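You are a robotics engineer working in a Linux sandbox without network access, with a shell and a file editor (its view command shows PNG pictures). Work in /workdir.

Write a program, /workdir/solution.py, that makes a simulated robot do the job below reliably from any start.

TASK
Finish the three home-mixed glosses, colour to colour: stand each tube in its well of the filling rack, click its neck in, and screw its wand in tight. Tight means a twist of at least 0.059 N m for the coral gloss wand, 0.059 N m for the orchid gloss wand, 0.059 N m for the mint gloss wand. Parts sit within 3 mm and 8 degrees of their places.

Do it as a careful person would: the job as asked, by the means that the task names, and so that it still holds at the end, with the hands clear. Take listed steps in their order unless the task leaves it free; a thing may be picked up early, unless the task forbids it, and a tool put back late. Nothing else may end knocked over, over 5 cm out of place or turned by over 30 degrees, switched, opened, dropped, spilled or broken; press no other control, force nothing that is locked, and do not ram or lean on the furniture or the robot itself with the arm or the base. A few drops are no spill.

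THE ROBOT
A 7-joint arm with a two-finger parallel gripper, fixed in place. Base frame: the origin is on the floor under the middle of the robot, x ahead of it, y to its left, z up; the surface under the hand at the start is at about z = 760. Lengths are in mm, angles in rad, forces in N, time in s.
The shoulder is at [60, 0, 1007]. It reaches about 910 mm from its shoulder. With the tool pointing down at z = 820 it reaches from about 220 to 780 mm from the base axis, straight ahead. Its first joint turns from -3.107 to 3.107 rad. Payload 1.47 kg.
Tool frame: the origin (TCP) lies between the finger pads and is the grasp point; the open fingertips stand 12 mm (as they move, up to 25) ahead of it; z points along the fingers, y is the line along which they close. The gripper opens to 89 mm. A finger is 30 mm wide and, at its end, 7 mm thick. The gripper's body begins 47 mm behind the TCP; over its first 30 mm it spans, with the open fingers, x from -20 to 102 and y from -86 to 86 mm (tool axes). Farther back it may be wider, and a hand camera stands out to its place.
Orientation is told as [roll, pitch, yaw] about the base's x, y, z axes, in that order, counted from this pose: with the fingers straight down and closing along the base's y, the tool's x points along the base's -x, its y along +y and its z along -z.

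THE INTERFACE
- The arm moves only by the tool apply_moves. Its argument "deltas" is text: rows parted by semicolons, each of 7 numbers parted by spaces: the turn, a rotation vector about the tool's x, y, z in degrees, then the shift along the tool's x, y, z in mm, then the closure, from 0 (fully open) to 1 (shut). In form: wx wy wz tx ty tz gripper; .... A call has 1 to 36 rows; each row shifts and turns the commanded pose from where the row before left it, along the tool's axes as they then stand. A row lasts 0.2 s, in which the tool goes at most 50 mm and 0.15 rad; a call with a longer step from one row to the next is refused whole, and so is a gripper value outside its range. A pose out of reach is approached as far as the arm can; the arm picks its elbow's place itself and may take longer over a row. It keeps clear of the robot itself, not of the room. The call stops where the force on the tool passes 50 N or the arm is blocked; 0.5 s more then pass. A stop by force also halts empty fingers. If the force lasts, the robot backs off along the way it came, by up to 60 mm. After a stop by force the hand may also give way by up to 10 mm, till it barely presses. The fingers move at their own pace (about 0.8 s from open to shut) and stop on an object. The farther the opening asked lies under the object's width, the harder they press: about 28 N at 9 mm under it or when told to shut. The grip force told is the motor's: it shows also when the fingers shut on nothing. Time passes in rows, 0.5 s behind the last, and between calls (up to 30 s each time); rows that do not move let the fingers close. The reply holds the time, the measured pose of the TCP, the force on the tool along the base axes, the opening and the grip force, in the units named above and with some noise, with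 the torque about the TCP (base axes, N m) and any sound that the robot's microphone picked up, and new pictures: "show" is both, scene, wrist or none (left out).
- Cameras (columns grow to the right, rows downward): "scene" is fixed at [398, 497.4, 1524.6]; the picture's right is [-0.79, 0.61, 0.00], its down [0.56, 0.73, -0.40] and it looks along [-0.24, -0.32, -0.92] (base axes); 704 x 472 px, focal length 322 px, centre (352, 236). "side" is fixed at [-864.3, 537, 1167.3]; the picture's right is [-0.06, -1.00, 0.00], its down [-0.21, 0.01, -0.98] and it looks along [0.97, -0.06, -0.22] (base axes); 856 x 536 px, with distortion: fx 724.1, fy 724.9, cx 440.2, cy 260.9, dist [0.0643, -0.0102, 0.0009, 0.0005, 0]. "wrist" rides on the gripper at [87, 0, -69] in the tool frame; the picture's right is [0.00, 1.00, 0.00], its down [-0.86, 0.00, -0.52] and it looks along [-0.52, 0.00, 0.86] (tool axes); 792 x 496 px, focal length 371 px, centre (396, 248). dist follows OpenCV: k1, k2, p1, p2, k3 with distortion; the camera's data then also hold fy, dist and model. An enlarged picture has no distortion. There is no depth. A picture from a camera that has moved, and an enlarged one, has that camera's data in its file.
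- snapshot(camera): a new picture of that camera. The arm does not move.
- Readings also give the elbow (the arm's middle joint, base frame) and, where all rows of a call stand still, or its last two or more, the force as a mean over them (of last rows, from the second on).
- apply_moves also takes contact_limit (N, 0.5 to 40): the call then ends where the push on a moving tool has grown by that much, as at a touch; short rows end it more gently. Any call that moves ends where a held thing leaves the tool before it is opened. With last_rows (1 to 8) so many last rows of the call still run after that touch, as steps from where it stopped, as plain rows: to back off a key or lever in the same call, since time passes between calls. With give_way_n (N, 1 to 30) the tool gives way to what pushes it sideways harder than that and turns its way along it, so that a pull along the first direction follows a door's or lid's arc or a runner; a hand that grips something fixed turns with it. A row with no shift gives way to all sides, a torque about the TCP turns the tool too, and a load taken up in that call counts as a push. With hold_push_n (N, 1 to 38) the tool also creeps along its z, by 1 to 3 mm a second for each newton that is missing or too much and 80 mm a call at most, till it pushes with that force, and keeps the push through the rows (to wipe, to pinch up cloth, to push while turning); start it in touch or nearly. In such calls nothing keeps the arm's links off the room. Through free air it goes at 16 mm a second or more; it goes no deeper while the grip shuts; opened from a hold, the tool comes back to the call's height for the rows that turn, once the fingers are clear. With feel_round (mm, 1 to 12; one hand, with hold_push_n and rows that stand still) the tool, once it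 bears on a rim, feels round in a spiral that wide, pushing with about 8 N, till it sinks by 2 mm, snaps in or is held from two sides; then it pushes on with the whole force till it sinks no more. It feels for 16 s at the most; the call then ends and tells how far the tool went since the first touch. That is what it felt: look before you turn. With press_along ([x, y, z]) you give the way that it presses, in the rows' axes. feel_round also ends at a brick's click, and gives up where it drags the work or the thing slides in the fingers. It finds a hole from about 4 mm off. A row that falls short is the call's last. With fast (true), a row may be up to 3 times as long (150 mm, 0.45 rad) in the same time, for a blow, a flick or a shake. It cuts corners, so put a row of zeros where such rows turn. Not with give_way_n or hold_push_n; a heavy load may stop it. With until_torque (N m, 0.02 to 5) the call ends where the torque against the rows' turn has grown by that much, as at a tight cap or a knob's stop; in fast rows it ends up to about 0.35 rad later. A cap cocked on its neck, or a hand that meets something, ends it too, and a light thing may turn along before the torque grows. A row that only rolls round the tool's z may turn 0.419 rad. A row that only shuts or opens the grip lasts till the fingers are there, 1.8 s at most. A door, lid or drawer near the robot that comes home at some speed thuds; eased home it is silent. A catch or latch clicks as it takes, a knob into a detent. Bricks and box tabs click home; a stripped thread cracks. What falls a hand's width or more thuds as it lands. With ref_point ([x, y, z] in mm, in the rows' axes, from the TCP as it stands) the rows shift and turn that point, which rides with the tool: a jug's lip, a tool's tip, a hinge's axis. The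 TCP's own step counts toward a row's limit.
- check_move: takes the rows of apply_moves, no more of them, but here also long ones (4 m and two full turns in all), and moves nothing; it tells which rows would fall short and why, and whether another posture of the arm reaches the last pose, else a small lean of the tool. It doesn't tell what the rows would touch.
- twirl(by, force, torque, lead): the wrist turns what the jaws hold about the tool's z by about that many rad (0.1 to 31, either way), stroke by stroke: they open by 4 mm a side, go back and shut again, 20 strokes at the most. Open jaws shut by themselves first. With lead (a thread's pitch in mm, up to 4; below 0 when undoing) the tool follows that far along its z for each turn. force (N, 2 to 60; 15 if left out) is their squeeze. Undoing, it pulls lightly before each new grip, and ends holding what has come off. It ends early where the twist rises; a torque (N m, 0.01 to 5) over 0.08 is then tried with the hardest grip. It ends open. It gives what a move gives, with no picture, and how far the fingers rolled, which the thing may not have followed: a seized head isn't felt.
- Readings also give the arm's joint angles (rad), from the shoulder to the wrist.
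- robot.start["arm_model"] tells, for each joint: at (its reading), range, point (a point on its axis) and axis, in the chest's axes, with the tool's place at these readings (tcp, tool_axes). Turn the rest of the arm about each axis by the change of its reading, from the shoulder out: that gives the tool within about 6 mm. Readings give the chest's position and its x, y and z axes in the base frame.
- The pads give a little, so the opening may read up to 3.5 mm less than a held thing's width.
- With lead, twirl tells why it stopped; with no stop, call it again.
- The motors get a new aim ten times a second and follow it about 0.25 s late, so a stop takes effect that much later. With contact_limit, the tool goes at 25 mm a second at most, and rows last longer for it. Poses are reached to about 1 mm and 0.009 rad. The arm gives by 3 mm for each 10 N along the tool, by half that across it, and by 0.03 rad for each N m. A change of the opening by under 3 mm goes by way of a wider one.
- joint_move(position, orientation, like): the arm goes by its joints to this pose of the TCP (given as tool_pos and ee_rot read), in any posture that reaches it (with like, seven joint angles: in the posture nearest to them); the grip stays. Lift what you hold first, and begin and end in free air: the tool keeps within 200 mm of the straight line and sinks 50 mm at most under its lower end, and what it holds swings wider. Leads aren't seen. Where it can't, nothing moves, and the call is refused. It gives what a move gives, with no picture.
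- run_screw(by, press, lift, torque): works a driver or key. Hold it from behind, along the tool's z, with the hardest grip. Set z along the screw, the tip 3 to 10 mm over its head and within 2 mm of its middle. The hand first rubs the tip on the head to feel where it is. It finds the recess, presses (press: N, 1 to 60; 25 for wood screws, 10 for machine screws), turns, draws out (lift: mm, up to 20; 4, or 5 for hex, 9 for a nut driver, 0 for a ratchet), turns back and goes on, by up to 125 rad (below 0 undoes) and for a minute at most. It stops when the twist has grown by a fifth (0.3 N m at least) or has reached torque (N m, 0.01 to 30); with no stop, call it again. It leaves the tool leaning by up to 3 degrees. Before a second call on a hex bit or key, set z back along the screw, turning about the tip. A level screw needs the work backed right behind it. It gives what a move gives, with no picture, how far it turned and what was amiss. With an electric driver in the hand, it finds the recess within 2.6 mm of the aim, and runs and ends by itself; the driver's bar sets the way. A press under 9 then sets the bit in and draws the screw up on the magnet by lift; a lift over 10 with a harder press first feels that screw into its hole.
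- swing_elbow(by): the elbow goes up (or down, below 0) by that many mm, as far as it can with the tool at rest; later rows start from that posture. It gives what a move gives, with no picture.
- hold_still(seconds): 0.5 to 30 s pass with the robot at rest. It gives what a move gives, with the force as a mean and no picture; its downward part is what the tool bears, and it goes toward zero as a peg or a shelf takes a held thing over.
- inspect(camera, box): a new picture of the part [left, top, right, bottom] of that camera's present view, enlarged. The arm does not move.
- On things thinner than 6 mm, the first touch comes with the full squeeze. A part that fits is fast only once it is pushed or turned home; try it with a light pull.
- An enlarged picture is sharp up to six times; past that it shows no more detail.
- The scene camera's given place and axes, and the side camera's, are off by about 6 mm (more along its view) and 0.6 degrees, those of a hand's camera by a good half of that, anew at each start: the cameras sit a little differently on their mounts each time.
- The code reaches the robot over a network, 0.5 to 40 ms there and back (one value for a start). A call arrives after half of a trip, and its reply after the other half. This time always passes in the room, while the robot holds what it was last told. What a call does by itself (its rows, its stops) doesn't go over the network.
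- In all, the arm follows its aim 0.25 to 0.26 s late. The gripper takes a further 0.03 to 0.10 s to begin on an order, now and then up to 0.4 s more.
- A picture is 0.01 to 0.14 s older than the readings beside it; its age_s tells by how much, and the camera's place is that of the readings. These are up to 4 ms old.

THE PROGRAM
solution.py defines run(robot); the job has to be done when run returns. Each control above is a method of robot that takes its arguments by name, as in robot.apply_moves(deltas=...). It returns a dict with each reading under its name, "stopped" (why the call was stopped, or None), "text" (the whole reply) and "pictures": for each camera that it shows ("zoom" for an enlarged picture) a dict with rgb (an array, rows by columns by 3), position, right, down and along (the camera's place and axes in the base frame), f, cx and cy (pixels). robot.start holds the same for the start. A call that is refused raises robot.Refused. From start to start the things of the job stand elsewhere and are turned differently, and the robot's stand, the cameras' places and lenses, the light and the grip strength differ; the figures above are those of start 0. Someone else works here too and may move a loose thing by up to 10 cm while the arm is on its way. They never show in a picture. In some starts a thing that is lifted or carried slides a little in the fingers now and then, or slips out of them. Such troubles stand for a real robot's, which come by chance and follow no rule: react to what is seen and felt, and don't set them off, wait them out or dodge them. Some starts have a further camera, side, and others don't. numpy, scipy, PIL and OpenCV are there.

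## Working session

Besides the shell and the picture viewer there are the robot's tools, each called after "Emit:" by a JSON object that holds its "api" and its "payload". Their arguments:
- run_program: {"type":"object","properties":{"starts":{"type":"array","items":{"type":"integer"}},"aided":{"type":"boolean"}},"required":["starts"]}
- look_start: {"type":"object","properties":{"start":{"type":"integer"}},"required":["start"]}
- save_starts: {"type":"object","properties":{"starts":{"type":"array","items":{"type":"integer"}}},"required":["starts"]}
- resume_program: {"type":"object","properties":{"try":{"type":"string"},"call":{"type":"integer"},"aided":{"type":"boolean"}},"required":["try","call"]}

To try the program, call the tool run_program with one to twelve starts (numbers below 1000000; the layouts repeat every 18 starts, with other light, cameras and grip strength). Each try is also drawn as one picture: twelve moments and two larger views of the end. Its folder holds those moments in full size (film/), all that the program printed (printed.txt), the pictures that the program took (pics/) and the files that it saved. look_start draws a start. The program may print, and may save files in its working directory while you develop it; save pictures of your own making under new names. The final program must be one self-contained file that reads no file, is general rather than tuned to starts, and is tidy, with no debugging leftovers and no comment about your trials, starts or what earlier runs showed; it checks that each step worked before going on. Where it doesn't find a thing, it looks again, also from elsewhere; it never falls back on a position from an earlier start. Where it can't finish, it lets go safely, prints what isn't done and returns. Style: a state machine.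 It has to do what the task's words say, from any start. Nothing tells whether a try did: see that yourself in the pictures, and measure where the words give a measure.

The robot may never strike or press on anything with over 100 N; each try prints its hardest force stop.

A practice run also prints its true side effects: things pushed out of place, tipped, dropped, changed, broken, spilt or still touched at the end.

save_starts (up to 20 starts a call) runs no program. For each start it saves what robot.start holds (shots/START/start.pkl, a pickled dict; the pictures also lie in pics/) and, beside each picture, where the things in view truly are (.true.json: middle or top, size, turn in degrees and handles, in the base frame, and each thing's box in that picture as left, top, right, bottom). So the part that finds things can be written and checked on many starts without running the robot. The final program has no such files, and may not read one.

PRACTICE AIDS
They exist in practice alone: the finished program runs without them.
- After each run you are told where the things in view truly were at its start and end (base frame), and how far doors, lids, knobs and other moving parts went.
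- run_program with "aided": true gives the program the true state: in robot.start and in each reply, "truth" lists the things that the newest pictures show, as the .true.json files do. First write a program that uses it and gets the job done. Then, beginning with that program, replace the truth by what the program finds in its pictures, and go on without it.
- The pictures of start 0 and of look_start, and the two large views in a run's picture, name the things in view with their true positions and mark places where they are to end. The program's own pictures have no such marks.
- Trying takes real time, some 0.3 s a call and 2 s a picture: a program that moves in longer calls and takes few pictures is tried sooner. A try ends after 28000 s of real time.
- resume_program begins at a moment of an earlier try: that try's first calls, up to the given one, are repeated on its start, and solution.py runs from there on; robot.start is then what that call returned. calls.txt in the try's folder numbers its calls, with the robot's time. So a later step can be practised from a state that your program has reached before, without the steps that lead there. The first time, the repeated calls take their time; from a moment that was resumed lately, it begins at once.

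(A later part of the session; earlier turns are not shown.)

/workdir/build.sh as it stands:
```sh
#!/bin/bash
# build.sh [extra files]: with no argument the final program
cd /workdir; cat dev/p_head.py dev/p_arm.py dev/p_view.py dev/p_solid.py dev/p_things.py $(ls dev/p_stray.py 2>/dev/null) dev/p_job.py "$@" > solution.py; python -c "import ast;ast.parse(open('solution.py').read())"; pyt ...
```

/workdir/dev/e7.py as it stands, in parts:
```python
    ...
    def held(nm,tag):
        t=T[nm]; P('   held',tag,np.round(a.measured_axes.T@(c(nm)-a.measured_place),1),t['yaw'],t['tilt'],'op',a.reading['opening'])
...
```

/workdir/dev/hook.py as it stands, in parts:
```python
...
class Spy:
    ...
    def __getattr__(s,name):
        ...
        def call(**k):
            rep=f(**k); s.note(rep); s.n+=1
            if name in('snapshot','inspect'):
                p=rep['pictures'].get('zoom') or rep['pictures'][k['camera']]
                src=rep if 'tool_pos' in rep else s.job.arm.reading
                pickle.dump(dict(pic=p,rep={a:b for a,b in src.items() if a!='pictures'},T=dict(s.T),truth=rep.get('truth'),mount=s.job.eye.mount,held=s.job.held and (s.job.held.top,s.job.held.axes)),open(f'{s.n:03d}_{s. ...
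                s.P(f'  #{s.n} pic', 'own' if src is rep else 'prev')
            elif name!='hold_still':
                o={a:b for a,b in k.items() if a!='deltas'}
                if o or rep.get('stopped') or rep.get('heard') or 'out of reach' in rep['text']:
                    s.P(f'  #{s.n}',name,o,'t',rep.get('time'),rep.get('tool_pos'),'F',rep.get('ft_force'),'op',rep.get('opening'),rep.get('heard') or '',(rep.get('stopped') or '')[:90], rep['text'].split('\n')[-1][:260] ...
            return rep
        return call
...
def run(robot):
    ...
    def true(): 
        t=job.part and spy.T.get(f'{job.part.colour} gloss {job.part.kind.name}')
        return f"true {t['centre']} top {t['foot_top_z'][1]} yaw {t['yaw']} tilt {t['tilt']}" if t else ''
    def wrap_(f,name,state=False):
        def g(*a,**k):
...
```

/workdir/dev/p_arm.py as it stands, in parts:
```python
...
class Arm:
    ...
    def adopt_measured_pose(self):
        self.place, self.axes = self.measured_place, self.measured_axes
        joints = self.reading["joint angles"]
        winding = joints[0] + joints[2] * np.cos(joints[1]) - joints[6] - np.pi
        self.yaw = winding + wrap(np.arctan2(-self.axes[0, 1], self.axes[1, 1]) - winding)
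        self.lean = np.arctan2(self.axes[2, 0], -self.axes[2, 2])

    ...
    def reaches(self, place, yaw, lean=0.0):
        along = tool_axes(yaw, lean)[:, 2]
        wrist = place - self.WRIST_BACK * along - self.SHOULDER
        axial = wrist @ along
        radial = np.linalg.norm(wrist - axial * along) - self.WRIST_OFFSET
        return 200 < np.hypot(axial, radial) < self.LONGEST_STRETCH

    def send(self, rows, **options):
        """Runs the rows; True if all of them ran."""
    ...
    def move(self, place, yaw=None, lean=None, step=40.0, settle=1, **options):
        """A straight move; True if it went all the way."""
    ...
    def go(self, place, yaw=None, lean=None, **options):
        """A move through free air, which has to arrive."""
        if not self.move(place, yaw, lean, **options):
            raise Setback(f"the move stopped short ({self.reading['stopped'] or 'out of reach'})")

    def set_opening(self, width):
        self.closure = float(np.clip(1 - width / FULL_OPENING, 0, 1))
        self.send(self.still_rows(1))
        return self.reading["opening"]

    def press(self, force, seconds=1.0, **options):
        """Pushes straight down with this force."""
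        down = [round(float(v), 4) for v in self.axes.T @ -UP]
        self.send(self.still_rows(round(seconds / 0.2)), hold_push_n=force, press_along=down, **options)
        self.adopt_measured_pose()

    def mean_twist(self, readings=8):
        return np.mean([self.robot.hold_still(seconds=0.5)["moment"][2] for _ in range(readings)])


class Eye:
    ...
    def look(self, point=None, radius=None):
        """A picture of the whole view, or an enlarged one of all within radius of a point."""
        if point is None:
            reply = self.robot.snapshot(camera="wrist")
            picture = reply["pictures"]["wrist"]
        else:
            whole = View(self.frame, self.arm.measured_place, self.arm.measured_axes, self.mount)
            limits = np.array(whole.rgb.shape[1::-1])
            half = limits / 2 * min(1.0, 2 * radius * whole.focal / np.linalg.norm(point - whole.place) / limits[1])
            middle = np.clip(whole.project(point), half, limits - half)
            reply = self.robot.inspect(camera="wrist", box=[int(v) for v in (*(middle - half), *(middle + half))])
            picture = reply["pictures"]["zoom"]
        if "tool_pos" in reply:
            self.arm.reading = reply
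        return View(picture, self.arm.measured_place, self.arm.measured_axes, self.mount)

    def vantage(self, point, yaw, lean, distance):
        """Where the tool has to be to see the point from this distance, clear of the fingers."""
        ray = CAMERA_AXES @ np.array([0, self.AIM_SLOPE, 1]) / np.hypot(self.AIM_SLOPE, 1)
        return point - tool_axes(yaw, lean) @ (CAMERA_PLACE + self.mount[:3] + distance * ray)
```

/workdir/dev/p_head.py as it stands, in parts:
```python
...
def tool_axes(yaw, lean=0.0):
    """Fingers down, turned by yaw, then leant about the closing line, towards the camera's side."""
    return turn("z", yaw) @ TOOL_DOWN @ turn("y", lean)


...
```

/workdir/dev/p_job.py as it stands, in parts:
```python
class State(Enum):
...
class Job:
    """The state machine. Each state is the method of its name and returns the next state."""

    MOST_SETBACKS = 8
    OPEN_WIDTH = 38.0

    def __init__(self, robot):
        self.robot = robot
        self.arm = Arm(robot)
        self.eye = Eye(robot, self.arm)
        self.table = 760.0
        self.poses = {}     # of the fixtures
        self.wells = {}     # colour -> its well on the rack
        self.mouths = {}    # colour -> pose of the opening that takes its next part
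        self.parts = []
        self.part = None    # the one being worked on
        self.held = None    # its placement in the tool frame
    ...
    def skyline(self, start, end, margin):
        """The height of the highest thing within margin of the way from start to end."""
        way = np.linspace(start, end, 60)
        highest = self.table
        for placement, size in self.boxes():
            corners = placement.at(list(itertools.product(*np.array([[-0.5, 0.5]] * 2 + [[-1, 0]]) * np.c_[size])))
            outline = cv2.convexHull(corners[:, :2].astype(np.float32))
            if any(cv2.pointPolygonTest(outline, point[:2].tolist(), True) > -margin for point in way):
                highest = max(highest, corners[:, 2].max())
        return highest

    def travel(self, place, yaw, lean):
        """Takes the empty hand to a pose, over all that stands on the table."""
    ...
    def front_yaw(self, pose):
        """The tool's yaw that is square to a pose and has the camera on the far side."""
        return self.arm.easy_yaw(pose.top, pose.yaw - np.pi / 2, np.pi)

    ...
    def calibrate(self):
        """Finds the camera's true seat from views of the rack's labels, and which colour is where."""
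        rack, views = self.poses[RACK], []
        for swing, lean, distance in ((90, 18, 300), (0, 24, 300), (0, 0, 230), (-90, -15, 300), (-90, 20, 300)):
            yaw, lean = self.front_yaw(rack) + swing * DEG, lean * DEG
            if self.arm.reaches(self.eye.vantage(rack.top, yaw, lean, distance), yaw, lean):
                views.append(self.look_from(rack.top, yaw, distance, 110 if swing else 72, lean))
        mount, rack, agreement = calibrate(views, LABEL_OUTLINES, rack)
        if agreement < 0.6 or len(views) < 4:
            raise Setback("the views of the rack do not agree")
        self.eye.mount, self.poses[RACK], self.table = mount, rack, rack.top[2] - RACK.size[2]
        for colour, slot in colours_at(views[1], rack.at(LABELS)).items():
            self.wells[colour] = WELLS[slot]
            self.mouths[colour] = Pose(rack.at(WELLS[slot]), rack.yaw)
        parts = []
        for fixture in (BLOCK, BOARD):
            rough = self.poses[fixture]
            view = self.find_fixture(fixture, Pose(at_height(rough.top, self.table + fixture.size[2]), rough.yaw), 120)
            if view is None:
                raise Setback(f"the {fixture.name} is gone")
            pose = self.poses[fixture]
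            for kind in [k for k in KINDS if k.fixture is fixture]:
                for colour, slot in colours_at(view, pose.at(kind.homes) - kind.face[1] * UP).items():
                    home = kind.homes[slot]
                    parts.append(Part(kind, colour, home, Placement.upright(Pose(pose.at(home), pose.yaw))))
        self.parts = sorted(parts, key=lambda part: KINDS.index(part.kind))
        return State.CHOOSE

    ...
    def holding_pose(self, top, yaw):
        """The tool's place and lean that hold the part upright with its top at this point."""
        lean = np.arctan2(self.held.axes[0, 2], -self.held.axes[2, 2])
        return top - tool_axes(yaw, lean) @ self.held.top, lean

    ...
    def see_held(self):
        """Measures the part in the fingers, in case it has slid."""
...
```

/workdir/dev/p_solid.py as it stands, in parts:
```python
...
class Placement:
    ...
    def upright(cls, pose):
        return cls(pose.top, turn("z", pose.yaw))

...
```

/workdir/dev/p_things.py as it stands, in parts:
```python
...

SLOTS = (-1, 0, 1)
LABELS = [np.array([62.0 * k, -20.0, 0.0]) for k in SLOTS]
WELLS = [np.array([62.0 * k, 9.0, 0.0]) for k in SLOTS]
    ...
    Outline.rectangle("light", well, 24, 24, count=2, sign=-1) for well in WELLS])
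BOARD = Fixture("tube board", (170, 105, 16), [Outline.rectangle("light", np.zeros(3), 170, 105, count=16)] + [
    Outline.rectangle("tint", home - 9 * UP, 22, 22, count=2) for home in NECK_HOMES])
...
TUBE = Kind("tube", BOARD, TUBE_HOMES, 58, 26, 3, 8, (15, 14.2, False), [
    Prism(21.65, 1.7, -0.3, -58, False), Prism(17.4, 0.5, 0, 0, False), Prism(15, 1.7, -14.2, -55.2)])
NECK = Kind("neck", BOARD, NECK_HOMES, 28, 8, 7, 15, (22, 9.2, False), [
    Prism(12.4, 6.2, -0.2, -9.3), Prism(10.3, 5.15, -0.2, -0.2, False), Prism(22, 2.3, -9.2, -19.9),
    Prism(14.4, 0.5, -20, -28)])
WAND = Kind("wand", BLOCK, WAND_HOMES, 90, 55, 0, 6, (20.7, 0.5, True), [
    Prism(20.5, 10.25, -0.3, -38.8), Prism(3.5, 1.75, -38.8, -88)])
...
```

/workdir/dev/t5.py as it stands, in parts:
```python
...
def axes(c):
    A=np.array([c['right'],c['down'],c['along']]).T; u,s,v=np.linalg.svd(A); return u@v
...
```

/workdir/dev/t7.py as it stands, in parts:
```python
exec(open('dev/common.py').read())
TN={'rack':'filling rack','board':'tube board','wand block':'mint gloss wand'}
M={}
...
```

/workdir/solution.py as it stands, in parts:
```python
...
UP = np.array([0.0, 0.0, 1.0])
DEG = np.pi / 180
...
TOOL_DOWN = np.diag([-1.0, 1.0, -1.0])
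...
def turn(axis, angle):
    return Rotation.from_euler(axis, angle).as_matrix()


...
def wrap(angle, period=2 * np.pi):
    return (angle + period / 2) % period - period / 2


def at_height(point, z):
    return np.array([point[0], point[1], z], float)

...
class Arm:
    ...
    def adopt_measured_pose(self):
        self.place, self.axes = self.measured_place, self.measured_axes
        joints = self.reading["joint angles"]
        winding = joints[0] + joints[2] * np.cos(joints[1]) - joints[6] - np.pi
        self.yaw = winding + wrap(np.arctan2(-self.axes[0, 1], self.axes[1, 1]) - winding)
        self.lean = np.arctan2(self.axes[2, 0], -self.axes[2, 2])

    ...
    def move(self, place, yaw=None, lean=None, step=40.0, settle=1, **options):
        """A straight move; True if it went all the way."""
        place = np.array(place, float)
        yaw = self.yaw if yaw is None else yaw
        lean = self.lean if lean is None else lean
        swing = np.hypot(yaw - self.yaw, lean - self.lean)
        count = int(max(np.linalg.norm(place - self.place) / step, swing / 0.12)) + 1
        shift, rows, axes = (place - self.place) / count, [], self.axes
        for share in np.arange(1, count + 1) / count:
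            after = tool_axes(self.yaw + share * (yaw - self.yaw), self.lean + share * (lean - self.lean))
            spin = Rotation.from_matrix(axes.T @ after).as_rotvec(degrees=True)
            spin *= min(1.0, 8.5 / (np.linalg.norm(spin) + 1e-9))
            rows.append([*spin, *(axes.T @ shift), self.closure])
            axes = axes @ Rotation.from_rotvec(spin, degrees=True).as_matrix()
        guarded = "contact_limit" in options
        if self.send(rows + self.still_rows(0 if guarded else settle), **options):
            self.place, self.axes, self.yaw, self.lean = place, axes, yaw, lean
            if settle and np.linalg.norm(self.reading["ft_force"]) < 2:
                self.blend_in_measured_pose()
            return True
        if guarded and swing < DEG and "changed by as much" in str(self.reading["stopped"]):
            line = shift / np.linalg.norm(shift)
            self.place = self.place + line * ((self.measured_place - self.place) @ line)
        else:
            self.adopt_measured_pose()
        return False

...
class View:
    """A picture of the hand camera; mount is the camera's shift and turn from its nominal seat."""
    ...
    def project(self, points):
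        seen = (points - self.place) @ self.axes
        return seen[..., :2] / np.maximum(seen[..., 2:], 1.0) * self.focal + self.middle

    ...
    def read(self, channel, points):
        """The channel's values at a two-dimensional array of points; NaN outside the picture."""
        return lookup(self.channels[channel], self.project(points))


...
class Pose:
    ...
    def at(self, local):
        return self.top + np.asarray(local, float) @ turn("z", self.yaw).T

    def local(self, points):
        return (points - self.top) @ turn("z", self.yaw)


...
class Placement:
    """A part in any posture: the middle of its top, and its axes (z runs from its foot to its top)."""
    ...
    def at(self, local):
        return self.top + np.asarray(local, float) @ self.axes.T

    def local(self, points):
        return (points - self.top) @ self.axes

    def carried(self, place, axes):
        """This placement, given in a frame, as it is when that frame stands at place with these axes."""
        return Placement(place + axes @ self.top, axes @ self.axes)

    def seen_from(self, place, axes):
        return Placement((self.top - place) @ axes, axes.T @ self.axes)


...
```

```bash
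cd /workdir; export OMP_NUM_THREADS=1; python - <<'E'
s=open('dev/p_job.py').read()
s=s.replace("corners = placement.at(list(itertools.product(*np.array([[-0.5, 0.5]] * 2 + [[-1, 0]]) * np.c_[size])))","corners = placement.at(BOX_CORNERS * size)")
open('dev/p_job.py','w').write(s)
s=open('dev/p_things.py').read()
s=s.replace("SLOTS = (-1, 0, 1)","BOX_CORNERS = np.array(list(itertools.product((-0.5, 0.5), (-0.5, 0.5), (-1.0, 0.0))))\nSLOTS = (-1, 0, 1)")
open('dev/p_things.py','w').write(s)
E
./build.sh dev/hook.py
cat > dev/mock.py <<'E'
"""Crude stand-in for the simulator: kinematic hand, painted pictures. Only for catching logic errors."""
import sys,os,numpy as np,cv2,runpy,json
from scipy.spatial.transform import Rotation as Rot
os.makedirs('/tmp/mock',exist_ok=True); os.chdir('/tmp/mock'); os.system('rm -f /tmp/mock/*')
S=runpy.run_path('/workdir/solution.py'); g=S['Job'].__init__.__globals__; globals().update({k:v for k,v in g.items() if not k.startswith('__')})
COL=dict(coral=(225,105,68),orchid=(135,75,165),mint=(85,175,135))
def prism(pl,w,l,c,top,bot,col):
    a=(np.arange(4)[:,None]*90+np.linspace(.1,89.9,5)).ravel()*DEG; o=np.c_[np.cos(a),np.sin(a),0*a]; r=np.sign(o)*([w/2-c,l/2-c,0])+o*c
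    T,B=pl.at(r+top*UP),pl.at(r+bot*UP)
    return [(T,col),(B[::-1],col)]+[(np.array([T[i],B[i],B[(i+1)%20],T[(i+1)%20]]),col) for i in range(20)]
class Refused(Exception): pass
class Mock:
    Refused=Refused
    def __init__(s,n,drops):
        T={t['name']:t for t in json.load(open(f'/workdir/shots/{n}/pics/000_scene.true.json'))['things']}
        s.rng=np.random.default_rng(n); s.drops=drops
        up=lambda t:Placement(at_height(t['centre'],t['foot_top_z'][1]),turn('z',t['yaw']*DEG))
        s.rack,s.board=up(T['filling rack']),up(T['tube board']); m=up(T['mint gloss wand']); s.block=Placement(m.top-38*UP,m.axes); s.parts={}
        for K,F,order in((TUBE,s.board,'mint coral orchid'),(NECK,s.board,'orchid mint coral'),(WAND,s.block,'coral mint orchid')):
            for c,h in zip(order.split(),K.homes): s.parts[K,c]=Placement(F.at(h),F.axes)
        s.p=np.array([300.,350,1090]); s.R=TOOL_DOWN.copy(); s.yaw=0.; s.op=89.; s.held=None; s.t=0; s.mount=s.rng.normal(size=6)*[2,2,2,.004,.004,.004]; s.tight=set(); s.since=0
        s.start=s.rep(); s.start['pictures']={'wrist':s.pic(370.7,396,248)}
    def rep(s,stopped=None,**k):
        b=np.arctan2(s.p[1],s.p[0]-60)
        return dict(stopped=stopped,text='',time=s.t,tool_pos=s.p.round(1),ee_rot=Rot.from_matrix(s.R@TOOL_DOWN).as_euler('xyz').round(3),ft_force=np.zeros(3),moment=[0,0,.15*(s.held in s.tight)],opening=s.op,gripper_force=0,**{'joint angles':[b,0,0,0,0,0,b-s.yaw-np.pi]},**k)
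    def pic(s,f,cx,cy):
        d=dict(rgb=np.zeros((496,792,3),'u1'),f=f,cx=cx,cy=cy); v=View(d,s.p,s.R,s.mount); im=np.full((496,792,3),(90,48,38),'u1')
        def paint(polys,cull=True):
            for P,c in sorted(polys,key=lambda x:-np.linalg.norm(x[0].mean(0)-v.place)):
                n=np.cross(P[1]-P[0],P[len(P)//2]-P[0]); n/=np.linalg.norm(n)+1e-9
                if (cull and n@(v.place-P[0])<0) or ((P-v.place)@v.axes[:,2]).min()<10: continue
                cv2.fillConvexPoly(im,np.rint(v.project(P)*16).astype('i4'),[x*(.6+.4*max(n[2],0)) for x in c],cv2.LINE_AA,4)
        paint(prism(s.board,170,105,3,0,-16,(190,185,175))); paint(prism(s.rack,200,70,3,0,-34,(170,170,170)))
        for c,l,w in zip(COL,LABELS,WELLS):
            paint(prism(Placement(s.rack.at(l),s.rack.axes),52,22,.1,0,0,COL[c])[:1]); paint(prism(Placement(s.rack.at(w),s.rack.axes),25,25,.1,0,0,(60,60,60))[:1])
        paint(prism(s.block,170,60,3,0,-62,(190,155,100))); items=[]
        for (K,c),pl in s.parts.items():
            P={TUBE:[(21.65,1.7,-.3,-58,(55,50,48))],NECK:[(12.4,6.2,-.2,-9.3,(190,190,190)),(22,2.3,-9.2,-19.9,COL[c]),(14.4,.5,-20,-28,(150,150,150))],WAND:[(20.6,10.3,-.3,-38.8,COL[c]),(3.5,1.75,-38.8,-88,(170,160,160))]}[K]
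            for w,cc,t,b,col in P:
                if pl.axes[2,2]>.99 and (K,c)!=s.held and b<-25 and K is not TUBE and w<15: continue
                e=pl.local(v.place)[2]; items.append((np.linalg.norm(pl.at(-K.length/2*UP)-v.place)+.01*abs(e-(t+b)/2),prism(pl,w,w,cc,t,b,col)))
            if K is TUBE: items.append((items[-1][0]-.001,prism(pl,15,15,1.7,-14.2,-55,COL[c])))
        for _,P in sorted(items,key=lambda x:-x[0]): paint(P)
        d['rgb']=np.clip(cv2.GaussianBlur(im,(0,0),.8)+s.rng.normal(size=im.shape)*2,0,255).astype('u1'); return d
    def snapshot(s,camera): return s.rep(pictures={'wrist':s.pic(370.7,396,248)})
    def inspect(s,camera,box):
        k=792/(box[2]-box[0]); return s.rep(pictures={'zoom':s.pic(370.7*k,(396-box[0])*k,(248-box[1])*k)})
    def hold_still(s,seconds): return s.rep()
    def check_move(s,deltas): return s.rep()
    def seat(s,K,c): return s.rack.at(WELLS[list(COL).index(c)])+UP*{TUBE:32,NECK:52,WAND:87}[K]
    def twirl(s,**k):
        if s.held and s.held not in s.tight: s.parts[s.held].top[2]-=5; s.p[2]-=5; s.tight.add(s.held)
        s.held=None; s.op=30; return s.rep()
    def fall(s,key,how):
        K=key[0]; pl=s.parts[key]
        for _ in range(999):
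            xy=pl.top+s.rng.normal(size=3)*70
            if all((abs(F.local(xy))[:2]>np.array(z)/2+K.length/2+8).any() for F,z in((s.rack,(200,70)),(s.board,(170,105)),(s.block,(170,60)))): break
        A=turn('z',s.rng.uniform(0,7))@turn('y',dict(lie=np.pi/2,stand=0,flip=np.pi)[how]); z=760+(K.length/2 if how!='lie' else 10.8)
        s.parts[key]=Placement(at_height(xy,z)+A[:,2]*K.length/2,A); print('MOCK drop',key[1],K.name,how,xy.round(),A[:,2].round(2))
    def apply_moves(s,deltas,contact_limit=None,**k):
        for row in deltas.split(';'):
            r=np.array(row.split(),float); assert np.linalg.norm(r[3:6])<=50 and np.linalg.norm(r[:3])*DEG<=.15,row; s.t+=.2
            s.p=s.p+s.R@r[3:6]; s.R=s.R@Rot.from_rotvec(r[:3],degrees=True).as_matrix(); s.yaw+=wrap(np.arctan2(-s.R[0,1],s.R[1,1])-s.yaw); want=89*(1-r[6])
            if want>22:
                if s.held:
                    pl=s.parts[s.held]; print('MOCK release',s.held[1],s.held[0].name,'off seat',(pl.top-s.seat(*s.held)).round(1),'top',pl.top.round(1),'axis',pl.axes[:,2].round(3))
                s.held=None; s.op=want
            elif not s.held:
                s.op=want
                for key,pl in s.parts.items():
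                    q=(pl.at(np.linspace(0,-1,20)[:,None]*UP*(39 if key[0] is WAND else key[0].length))-s.p)@s.R
                    if (abs(q-[0,0,8])<[15,12,15]).all(1).any() and s.op<22 and s.was>22 and (not s.held or pl.top[2]>s.parts[s.held].top[2]): s.held=key; s.rel=pl.seen_from(s.p,s.R); s.since=0
                if s.held: s.op=21.5
            s.was=s.op
            if s.held and s.held not in s.tight:
                pl=s.parts[s.held]=s.rel.carried(s.p,s.R); s.since+=1; name=s.held[1]+s.held[0].name
                if name in s.drops and s.since==12: s.fall(s.held,s.drops.pop(name)); s.held=None; s.op=s.was=0; return s.rep('the held thing left the tool')
                d=pl.top-s.seat(*s.held); low=760-pl.at(BOX_CORNERS*[20,20,s.held[0].length])[:,2].min()
                if contact_limit and ((np.linalg.norm(d[:2])<3 and d[2]<0) or low>0):
                    s.p[2]+=max(-d[2] if np.linalg.norm(d[:2])<3 else 0,low); s.parts[s.held]=s.rel.carried(s.p,s.R); return s.rep('changed by as much',heard='snap' if s.held[0] is NECK else None)
            elif contact_limit and s.op<3:
                z=max([pl.top[2] for pl in s.parts.values() if np.linalg.norm((pl.top-s.p)[:2])<12]+[0])
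                if s.p[2]-25<z: s.p[2]=z+25; return s.rep('changed by as much')
        return s.rep()
m=Mock(int(sys.argv[1]),dict(a.split('=') for a in sys.argv[2:])); S['run'](m)
E
time timeout 550 python dev/mock.py 3 2>&1 | tail -30
```

```text
931 solution.py
MOCK release coral tube off seat [ 0.  -0.1  0. ] top [425.5 443.1 826. ] axis [ 0. -0.  1.]
MOCK release orchid tube off seat [0.1 0.1 0. ] top [469.5 399.4 826. ] axis [ 0. -0.  1.]
MOCK release mint tube off seat [0.3 0.2 0. ] top [513.5 355.7 826. ] axis [-0. -0.  1.]
MOCK release coral neck off seat [ 0.  -0.2  0. ] top [425.5 443.  846. ] axis [-0. -0.  1.]
MOCK release orchid neck off seat [0.2 0.1 0. ] top [469.6 399.5 846. ] axis [-0. -0.  1.]
MOCK release mint neck off seat [0.2 0.1 0. ] top [513.4 355.6 846. ] axis [ 0. -0.  1.]
MOCK release coral wand off seat [ 0.  -0.1  0. ] top [425.6 443.1 881. ] axis [ 0. -0.  1.]
MOCK release coral wand off seat [ 0.  -0.1 -5. ] top [425.6 443.1 876. ] axis [ 0. -0.  1.]
MOCK release orchid wand off seat [0.3 0.2 0. ] top [469.7 399.6 881. ] axis [ 0. -0.  1.]
MOCK release orchid wand off seat [ 0.3  0.2 -5. ] top [469.7 399.6 876. ] axis [ 0. -0.  1.]
MOCK release mint wand off seat [0.3 0.3 0. ] top [513.5 355.8 881. ] axis [ 0. -0.  1.]
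MOCK release mint wand off seat [ 0.3  0.3 -5. ] top [513.5 355.8 876. ] axis [ 0. -0.  1.]
All three glosses are finished.
real	0m27.342s
user	0m26.834s
sys	0m0.889s
```

Emit:
{"api": "run_program", "payload": {"starts": [3,4], "aided": true}}

```text
start 3: the program ran to its end; ended at 179 s after 122 calls; force stops 0; side effects: none; picture: runs/011_start3/film.png
truly, at the start (base frame, mm): coral gloss tube middle [294.0, 567.0, 795.0], turned -28.0 degrees; orchid gloss tube middle [343.0, 541.0, 795.0], turned -28.0 degrees; mint gloss tube middle [244.0, 593.0, 795.0], turned -28.0 degrees; coral gloss neck middle [317.0, 491.0, 782.0], turned -28.0 degrees; coral gloss wand middle [558.0, 248.0, 815.0], turned -38.0 degrees; orchid gloss neck middle [218.0, 543.0, 782.0], turned -28.0 degrees; orchid gloss wand middle [646.0, 177.0, 815.0], turned -38.0 degrees; mint gloss neck middle [268.0, 517.0, 782.0], turned -28.0 degrees; mint gloss wand middle [602.0, 212.0, 815.0], turned -38.0 degrees; tube board middle [281.0, 542.0, 768.0], turned -28.0 degrees; filling rack middle [463.0, 393.0, 777.0], turned -45.0 degrees
truly, at the end (base frame, mm): coral gloss tube middle [423.0, 437.0, 797.0], turned -43.0 degrees; orchid gloss tube middle [468.0, 395.0, 797.0], turned -44.0 degrees; mint gloss tube middle [513.0, 352.0, 797.0], turned -45.0 degrees; coral gloss neck middle [317.0, 491.0, 782.0], turned -28.0 degrees; coral gloss wand middle [558.0, 248.0, 815.0], turned -38.0 degrees; orchid gloss neck middle [218.0, 543.0, 782.0], turned -28.0 degrees; orchid gloss wand middle [646.0, 177.0, 815.0], turned -38.0 degrees; mint gloss neck middle [267.0, 517.0, 782.0], turned -28.0 degrees; mint gloss wand middle [602.0, 212.0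, 815.0], turned -38.0 degrees; tube board middle [280.0, 542.0, 768.0], turned -28.0 degrees; peach mini lip gloss middle [479.0, 639.0, 767.0], turned 6.0 degrees; filling rack middle [462.0, 388.0, 777.0], turned -43.0 degrees; peach mini lip gloss wand middle [477.0, 655.0, 767.0], turned 6.0 degrees; pink mini lip gloss middle [493.0, 640.0, 766.0], turned 6.0 degrees; pink mini lip gloss wand middle [492.0, 652.0, 766.0], turned 6.0 degrees; swatch tile middle [265.0, 838.0, 763.0], turned -42.0 degrees
fasten, the coral tube: it does not stand in its place
search, the coral tube: it is not to be seen
search, the coral tube: it is not to be seen
fasten, the orchid tube: it does not stand in its place
search, the orchid tube: it is not to be seen
search, the orchid tube: it is not to be seen
fasten, the mint tube: it does not stand in its place
search, the mint tube: it is not to be seen
search, the mint tube: it is not to be seen
Not done: the coral tube, the orchid tube, the mint tube, the coral neck, the orchid neck, the mint neck, the coral wand, the orchid wand, the mint wand

start 4: the program ran to its end; ended at 634 s after 362 calls; force stops 0; side effects: none; picture: runs/011_start4/film.png
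truly, at the start (base frame, mm): coral gloss tube middle [190.0, 571.0, 795.0], turned -43.0 degrees; orchid gloss tube middle [231.0, 533.0, 795.0], turned -43.0 degrees; mint gloss tube middle [149.0, 609.0, 795.0], turned -43.0 degrees; coral gloss neck middle [193.0, 492.0, 782.0], turned -43.0 degrees; coral gloss wand middle [512.0, 237.0, 815.0], turned -51.0 degrees; orchid gloss neck middle [111.0, 569.0, 782.0], turned -43.0 degrees; orchid gloss wand middle [581.0, 149.0, 815.0], turned -51.0 degrees; mint gloss neck middle [152.0, 530.0, 782.0], turned -43.0 degrees; mint gloss wand middle [547.0, 193.0, 815.0], turned -51.0 degrees; filling rack middle [392.0, 392.0, 777.0], turned -45.0 degrees; wand block middle [547.0, 193.0, 791.0], turned -52.0 degrees; nude lip gloss middle [597.0, 363.0, 767.0], turned -129.0 degrees; slim cherry lipstick middle [577.0, 512.0, 766.0], turned 23.0 degrees; nude lip gloss wand middle [612.0, 351.0, 767.0], turned -129.0 degrees; clear lip gloss middle [641.0, 426.0, 767.0], turned -139.0 degrees; slim cherry lipstick cap middle [558.0, 556.0, 766.0], turned 23.0 degrees
truly, at the end (base frame, mm): coral gloss tube middle [355.0, 443.0, 797.0], turned -48.0 degrees; orchid gloss tube middle [399.0, 399.0, 797.0], turned -47.0 degrees; mint gloss tube middle [443.0, 355.0, 797.0], turned -48.0 degrees; coral gloss neck middle [355.0, 443.0, 832.0], turned -48.0 degrees; coral gloss wand middle [355.0, 443.0, 831.0], turned -47.0 degrees; orchid gloss neck middle [399.0, 399.0, 832.0], turned -48.0 degrees; orchid gloss wand middle [399.0, 399.0, 831.0], turned -49.0 degrees; mint gloss neck middle [443.0, 355.0, 832.0], turned -49.0 degrees; mint gloss wand middle [443.0, 355.0, 831.0], turned -49.0 degrees;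 wand block middle [547.0, 193.0, 791.0], turned -52.0 degrees; nude lip gloss wand middle [612.0, 351.0, 767.0], turned -129.0 degrees; nude lip gloss middle [597.0, 363.0, 767.0], turned -129.0 degrees; filling rack middle [392.0, 392.0, 777.0], turned -45.0 degrees; clear lip gloss wand middle [653.0, 412.0, 767.0], turned -139.0 degrees; clear lip gloss middle [641.0, 426.0, 767.0], turned -139.0 degrees; coral lip gloss middle [671.0, 413.0, 767.0], turned 41.0 degrees
fasten, the coral wand: it is not tight
search, the coral wand: it is not to be seen
search, the coral wand: it is not to be seen
fasten, the orchid wand: it is not tight
search, the orchid wand: it is not to be seen
search, the orchid wand: it is not to be seen
fasten, the mint wand: it is not tight
search, the mint wand: it is not to be seen
search, the mint wand: it is not to be seen
Not done: the coral wand, the orchid wand, the mint wand
```

```bash
cd /workdir; grep -v "^    scan\|pic own" runs/011_start3/log.txt | cut -c1-330 | head -36; echo; grep -v "^    scan\|pic own" runs/011_start4/log.txt | awk '/locate_neck_coral/,/locate_neck_orchid/' | cut -c1-300;  grep -v "^    scan\|pic own" runs/011_start4/log.txt | awk '/locate_wand_coral/,/regroup/' | cut -c1-330 | head -28; grep -h "calibrate (" runs/011_start*/log.txt
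```

```text
survey t 0.0 # 0
  #2 pic prev
calibrate t 4.6 # 2
  #4 pic prev
  #6 pic prev
  #8 pic prev
  #10 pic prev
  #12 pic prev
    fit (Pose([467.04 393.78 794.  ],-45.6), 0.906)  
    fit (Pose([464.21 388.38 794.  ],-45.7), 1.000)  
    fit (Pose([463.27 388.34 794.  ],-45.7), 0.833)  
    fit (Pose([458.25 392.15 794.  ],-45.3), 0.833)  
    fit (Pose([458.86 391.7  794.  ],-45.6), 0.906)  
    calibrate ([ 2.355  -1.2904  3.1837 -0.0039 -0.007  -0.0054], Pose([463.15 392.72 794.2 ],-45.4), 1.000)  
  #14 pic prev
    fit (Pose([601.96 212.18 822.2 ],-39.3), 0.910)  
  #16 pic prev
    fit (Pose([280.3  541.81 776.2 ],-28.0), 1.000)  
choose t 29.7 # 16
locate_tube_coral t 29.7 # 16
  #18 pic prev
    fit (Pose([293.49 566.98 824.2 ],-28.7), 0.812)  
    see_upright Pose([293.49 566.98 824.2 ],-28.7) true [294.0, 567.0, 795.0] top 824.0 yaw -28.0 tilt 0 
grasp_tube_coral t 31.4 # 18
  #22 apply_moves {'contact_limit': 4} t 37.5 [292.6, 566.6, 829.0] F [-0.1, 1.4, 0.4] op 38.2   
carry_tube_coral t 39.4 # 24
insert_tube_coral t 44.5 # 27
  #28 pic prev
    settle (Pl([427.  441.8 865.5],ax[-0.    -0.001  1.   ]), 0.596)  
    settle (Pl([426.8 441.6 865.2],ax[-0.004 -0.004  1.   ]), 0.595)  
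    see_held None true [427.0, 442.0, 837.0] top 866.0 yaw -45.0 tilt 0 Pl([0.9 0.  5.1],ax[ 0.  0. -1.])
  #30 apply_moves {'contact_limit': 8} t 49.3 [425.8, 442.1, 854.7] F [0.4, 0.0, 0.1] op 21.7  stopped in row 6: the force on the tool changed by as much as was asked; the commanded pos 
   !!MOVED filling rack [463.0, 393.0, 777.0] [462.0, 388.0, 777.0] -45.0 -43.0
  #31 apply_moves {'hold_push_n': 8, 'press_along': [0.0, -0.0, 1.0], 'feel_round': 4} t 68.0 [422.5, 435.9, 831.0] F [-2.9, 0.2, 9.7] op 21.7   chest axes: [[1.0, 0.0, 0.0002], [0.0, 1.0, 0.0001], [-0.0002, -0.0001, 1.0]]
fasten_tube_coral t 70.5 # 33
  #36 pic prev

locate_neck_coral t 110.2 # 72
  #74 pic prev
    fit (Pose([193.34 491.35 796.02],-43.5), 1.000)  
    see_upright Pose([193.34 491.35 796.02],-43.5) true [193.0, 492.0, 782.0] top 796.0 yaw -43.0 tilt 0 
grasp_neck_coral t 113.5 # 74
  #78 apply_moves {'contact_limit': 4} t 118.9 [194.1, 490.9, 801.1] F [0.1, 0.0, -0.6] op 38.3   
carry_neck_coral t 120.7 # 80
insert_neck_coral t 125.4 # 83
  #84 pic prev
    settle (Pl([354.4 441.7 865.6],ax[-0.007 -0.001  1.   ]), 0.477)  
    settle (Pl([354.8 441.6 865.7],ax[-0.004 -0.001  1.   ]), 0.544)  
    see_held None true [354.0, 442.0, 851.0] top 866.0 yaw -44.0 tilt 1 Pl([ 0.1 -0.   5.6],ax[-0.002  0.    -1.   ])
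  #86 apply_moves {'contact_limit': 15} t 129.8 [354.8, 443.0, 851.7] F [-0.9, -1.4, 8.6] op 22.1 snap  
fasten_neck_coral t 132.2 # 88
  #91 pic prev
    fit (Pose([354.7  442.01 846.02],-45.3), 1.000)  
    see_upright Pose([354.7  442.01 846.02],-45.3) true [354.0, 443.0, 832.0] top 846.0 yaw -45.0 tilt 0 
  #95 apply_moves {'contact_limit': 3} t 141.2 [354.7, 441.6, 870.4] F [0.2, -0.1, 0.5] op 0.0  stopped in row 9: the force on the tool changed by as much as was asked; the commanded pos 
    touch_top 845.550 true [354.0, 443.0, 832.0] top 846.0 yaw -45.0 tilt 0 
choose_neck_coral t 143.2 # 97
locate_neck_orchid t 143.2 # 97
locate_wand_coral t 217.2 # 152
  #155 pic prev
    fit (Pose([512.46 236.76 860.02],-52.3), 1.000)  
    see_upright Pose([512.46 236.76 860.02],-52.3) true [512.0, 237.0, 815.0] top 860.0 yaw -51.0 tilt 0 
grasp_wand_coral t 219.8 # 155
  #159 apply_moves {'contact_limit': 4} t 225.4 [512.7, 237.7, 857.8] F [-0.6, -0.5, 1.1] op 38.0   
carry_wand_coral t 227.2 # 161
insert_wand_coral t 232.8 # 164
  #165 pic prev
    settle (Pl([355.5 442.4 947.9],ax[-0.006  0.002  1.   ]), 0.459)  
    settle (Pl([354.7 441.7 947.3],ax[-0.028 -0.02   0.999]), 0.476)  
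    see_held None true [356.0, 443.0, 903.0] top 948.0 yaw -44.0 tilt 0 Pl([-0.6  0.  -2. ],ax[ 0.  0. -1.])
  #167 apply_moves {'contact_limit': 6} t 240.2 [355.8, 443.4, 881.6] F [0.4, 0.3, -0.2] op 21.1  stopped in row 22: the force on the tool changed by as much as was asked; the commanded po 
  #168 apply_moves {'hold_push_n': 6, 'press_along': [0.001, -0.0011, 1.0], 'feel_round': 4} t 257.6 [354.5, 442.0, 878.0] F [-0.9, 0.1, 6.0] op 21.1   chest axes: [[1.0, 0.0, 0.0001], [0.0, 1.0, 0.0001], [-0.0001, -0.0001, 1.0]]
fasten_wand_coral t 260.0 # 170
  #173 pic prev
    fit (Pose([355.11 441.98 881.02],-45.3), 0.875)  
    see_upright Pose([355.11 441.98 881.02],-45.3) true [355.0, 442.0, 836.0] top 881.0 yaw -42.0 tilt 0 
  #176 apply_moves {'contact_limit': 4} t 267.4 [354.4, 441.9, 880.4] F [-0.1, 1.5, -0.1] op 37.8   
  #178 twirl {'by': 22, 'lead': 2.0, 'torque': 0.0767} t 323.1 [355.1, 441.8, 876.5] F [-0.1, 0.0, -0.2] op 32.0  the twist at the wrist rose to the torque asked for stopped: the twist at the wrist rose to the torque asked for
    screw 0.075  
  #205 apply_moves {'contact_limit': 3} t 354.1 [354.6, 442.3, 900.0] F [-0.4, -0.4, 0.6] op 0.0  stopped in row 8: the force on the tool changed by as much as was asked; the commanded pos 
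    touch_top 875.180 true [355.0, 443.0, 831.0] top 876.0 yaw -47.0 tilt 0 
  SETBACK it is not tight
regroup_wand_coral t 355.9 # 207
locate_wand_coral t 356.6 # 208
  #211 pic prev
    fit (Pose([511.6  244.88 860.02],-52.3), 0.000)  
    calibrate ([ 2.355  -1.2904  3.1837 -0.0039 -0.007  -0.0054], Pose([463.15 392.72 794.2 ],-45.4), 1.000)  
    calibrate ([ 0.9506  3.6516  1.1333 -0.0021 -0.0038  0.0042], Pose([392.48 392.48 794.02],-45.6), 1.000)  
```

```bash
cd /workdir; export OMP_NUM_THREADS=1; python - <<'E'
s=open('dev/p_arm.py').read()
s=s.replace('''        if point is None:
            reply = self.robot.snapshot(camera="wrist")
            picture = reply["pictures"]["wrist"]
''','''        self.arm.reading = self.robot.hold_still(seconds=0.5)
        if point is None:
            picture = self.robot.snapshot(camera="wrist")["pictures"]["wrist"]
''')
s=s.replace('''            reply = self.robot.inspect(camera="wrist", box=[int(v) for v in (*(middle - half), *(middle + half))])
            picture = reply["pictures"]["zoom"]
        if "tool_pos" in reply:
            self.arm.reading = reply
''','''            box = [int(v) for v in (*(middle - half), *(middle + half))]
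            picture = self.robot.inspect(camera="wrist", box=box)["pictures"]["zoom"]
''')
open('dev/p_arm.py','w').write(s)
s=open('dev/p_job.py').read()
a=s.index("        for swing, lean, distance in ((90"); b=s.index("        mount, rack, agreement = calibrate(")
s=s[:a]+'''        for swing, lean, distance, aside in self.CALIBRATION_VIEWS:
            yaw, lean = self.front_yaw(rack) + swing * DEG, lean * DEG
            place = self.eye.vantage(rack.at([aside, -20, 0]), yaw, lean, distance)
            if self.arm.reaches(place, yaw, lean):
                self.travel(place, yaw, lean)
                views.append(self.eye.look(rack.at([0, -20, 0]), 105 if swing else 85))
'''+s[b:]
s=s.replace('''    OPEN_WIDTH = 38.0
''','''    OPEN_WIDTH = 38.0
    # Turn and lean of the tool in degrees, distance, and shift along the rack.
    CALIBRATION_VIEWS = ((90, 22, 280, 0), (0, 24, 260, 0), (0, 24, 260, -130), (0, 24, 260, 130), (0, -3, 240, 0),
                         (0, 42, 250, 0), (-90, -15, 290, 0), (-90, 25, 280, 0))
''')
s=s.replace("len(views) < 4","len(views) < 5")
open('dev/p_job.py','w').write(s)
s=open('dev/hook.py').read()
s=s.replace("rep['text'].split('\\n')[-1][:260]","' | '.join(l for l in rep['text'].split('\\n') if ':' not in l[:20] and not l.startswith('joints allow'))[:300]")
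s=s.replace("s.P(f'  #{s.n} pic', 'own' if src is rep else 'prev')","pass").replace("(rep.get('stopped') or '')[:90]","(rep.get('stopped') or '').replace('the force on the tool changed by as much as was asked','TOUCH').split(';')[0][:90]")
open('dev/hook.py','w').write(s)
E
cat > dev/x1.py <<'E'
def tweak(job,spy):
    a=job.arm; orig=job.insert; P=spy.P
    def trials():
        kind,seat=job.part.kind,job.seat(job.part); col=job.part.colour
        job.see_held(); seated,lean=job.holding_pose(seat.top,a.yaw); yaw=a.yaw; R=tool_axes(yaw,0)
        lead={'tube':26,'neck':8,'wand':7}[kind.name]
        def st(tag):
            r=a.reading; P('  X',tag,'d',np.round(R.T@(a.measured_place-seated)*[1,1,-1],1),'F',np.round(R.T@np.array(r.get('mean force',r['ft_force']))*[1,1,-1],1),'yaw',round((a.yaw-yaw)/DEG,1),'lean',round((a.lean-lean)/DEG,1),'t',r['time'],r.get('heard') or '')
        if kind is WAND: a.go(seated+(kind.sink+4)*UP,lean=lean,step=10,settle=2); a.move(seated+(lead+3)*UP,step=4,contact_limit=5)
        plan={'tube':{'coral':[('A',1.2,0),('A',0,-1.2)],'orchid':[('B',1.2,0),('C',1.2,0),('C',-1,1.2),('B',-1,1.2)],'mint':[('E',1.2,0),('E',-1,1.2),('C',0,0),('C',2,0)]},
              'neck':{'coral':[('A',1.2,0),('A',0,-1.2)],'orchid':[('C',1.2,0),('C',-1,1.2),('C',0,2)],'mint':[('B',1.2,0),('E',-1,1.2)]},
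              'wand':{'coral':[('A',1.2,0)],'orchid':[('C',1.2,0),('C',-1,1.2)],'mint':[('B',1.2,0)]}}[kind.name][col]
        for m,dx,dy in plan:
            s0=seated+R@[dx,dy,0]; a.go(s0+(lead+3)*UP,yaw,lean,step=5,settle=2); st(f'{m} start')
            if m=='A':
                for k in np.arange(0,9,1.):
                    a.move(s0+(lead-k)*UP,settle=3); st(f'  {lead-k}')
                    if a.reading['ft_force'][2]>(10 if kind is TUBE else 5): break
            if m in 'BC':
                a.move(s0+(0 if kind is TUBE else 1)*UP,step=3,contact_limit=3); st('  touch')
                if a.reading['stopped']:
                    a.press(6 if kind is TUBE else 3,2.0,**({'give_way_n':1} if m=='C' else {})); st('  press')
            if m=='E':
                a.send([[0,0,0,*(a.axes.T@[0,0,-1.5]),a.closure]]*int((lead+2)/1.5),give_way_n=1,contact_limit=10 if kind is TUBE else 5); a.adopt_measured_pose(); st('  giveway')
            if 'snap' in str(a.reading.get('heard')): break
            a.go(at_height(a.place,seated[2]+lead+3),step=5)
        else:
            a.go(seated+(lead+3)*UP,yaw,lean,step=5,settle=2); a.move(seated-5*UP,step=3,contact_limit=3); st('final touch'); a.press(kind.push,2.0,give_way_n=1); st('final')
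        job.clicked=True
        a.set_opening(38); job.held,job.part.placement=None,Placement.upright(seat); a.go(a.place+35*UP,step=15,settle=0)
        return State.FASTEN
    job.insert=trials
    def screw(pose):
        yaw=job.front_yaw(pose); job.travel(pose.top+33*UP,yaw,0.); a.move(pose.top,step=8,contact_limit=4); a.set_opening(0)
        a.reading=spy.twirl(by=22,lead=2.0,torque={'coral':.077,'orchid':.1,'mint':.15}[job.part.colour]); a.adopt_measured_pose(); a.set_opening(38)
        for w in (16,13,10):
            a.go(at_height(pose.top,a.place[2]),yaw,0.,settle=2); rest=a.mean_twist(); a.set_opening(w); g=a.reading['gripper_force']
            ok=a.move(a.place,yaw-20*DEG); P('  X twist',w,g,round(a.mean_twist()-rest,3),round(rest,3)); a.set_opening(38)
        a.go(at_height(pose.top,a.place[2]),yaw,0.,settle=2); a.set_opening(0)
        a.send([[0,0,2,0,0,0,a.closure]]*15,until_torque=.1); a.adopt_measured_pose(); P('  X until',(a.yaw-yaw)/DEG,round(a.mean_twist()-rest,3)); a.set_opening(38)
        a.go(a.place+35*UP,step=15,settle=0); return 1
    job.screw=screw
E
./build.sh dev/hook.py dev/x1.py; timeout 550 python dev/mock.py 3 2>&1 | tail -3
```

```text
976 solution.py
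MOCK release mint wand off seat [ 0.1 -0.  -5. ] top [513.3 355.5 876. ] axis [ 0. -0.  1.]
MOCK release mint wand off seat [ 0.1 -0.  -5. ] top [513.3 355.5 876. ] axis [ 0. -0.  1.]
All three glosses are finished.
```

Emit:
{"api": "run_program", "payload": {"starts": [4], "aided": true}}

```text
start 4: the program ran to its end; ended at 587 s after 412 calls; force stops 0; side effects: none; picture: runs/012_start4/film.png
truly, at the start (base frame, mm): coral gloss tube middle [190.0, 571.0, 795.0], turned -43.0 degrees; orchid gloss tube middle [231.0, 533.0, 795.0], turned -43.0 degrees; mint gloss tube middle [149.0, 609.0, 795.0], turned -43.0 degrees; coral gloss neck middle [193.0, 492.0, 782.0], turned -43.0 degrees; coral gloss wand middle [512.0, 237.0, 815.0], turned -51.0 degrees; orchid gloss neck middle [111.0, 569.0, 782.0], turned -43.0 degrees; orchid gloss wand middle [581.0, 149.0, 815.0], turned -51.0 degrees; mint gloss neck middle [152.0, 530.0, 782.0], turned -43.0 degrees; mint gloss wand middle [547.0, 193.0, 815.0], turned -51.0 degrees; filling rack middle [392.0, 392.0, 777.0], turned -45.0 degrees; wand block middle [547.0, 193.0, 791.0], turned -52.0 degrees; nude lip gloss middle [597.0, 363.0, 767.0], turned -129.0 degrees; slim cherry lipstick middle [577.0, 512.0, 766.0], turned 23.0 degrees; nude lip gloss wand middle [612.0, 351.0, 767.0], turned -129.0 degrees; clear lip gloss middle [641.0, 426.0, 767.0], turned -139.0 degrees; slim cherry lipstick cap middle [558.0, 556.0, 766.0], turned 23.0 degrees
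truly, at the end (base frame, mm): coral gloss tube middle [356.0, 442.0, 797.0], turned -45.0 degrees; orchid gloss tube middle [399.0, 399.0, 797.0], turned -48.0 degrees; mint gloss tube middle [442.0, 355.0, 797.0], turned -45.0 degrees; coral gloss neck middle [202.0, 504.0, 787.0], turned -40.0 degrees; coral gloss wand middle [512.0, 237.0, 815.0], turned -51.0 degrees; orchid gloss neck middle [399.0, 399.0, 832.0], turned -49.0 degrees; orchid gloss wand middle [399.0, 399.0, 831.0], turned -48.0 degrees; mint gloss neck middle [442.0, 355.0, 832.0], turned -47.0 degrees; mint gloss wand middle [443.0, 356.0, 839.0], turned -47.0 degrees; wand block middle [547.0, 193.0, 791.0], turned -52.0 degrees; nude lip gloss wand middle [612.0, 351.0, 767.0], turned -129.0 degrees; nude lip gloss middle [597.0, 363.0, 767.0], turned -129.0 degrees; filling rack middle [392.0, 392.0, 777.0], turned -45.0 degrees; clear lip gloss wand middle [653.0, 412.0, 767.0], turned -139.0 degrees; clear lip gloss middle [641.0, 426.0, 767.0], turned -139.0 degrees; coral lip gloss middle [671.0, 413.0, 767.0], turned 41.0 degrees
carry, the coral neck: the move stopped short (stopped in row 2: the held thing left the tool; the commanded pose is now the measured one)
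search, the coral neck: it is not to be seen
search, the coral neck: it is not to be seen
fasten, the mint wand: it does not stand in its place
search, the mint wand: it is not to be seen
search, the mint wand: it is not to be seen
Not done: the coral neck, the coral wand, the mint wand
```

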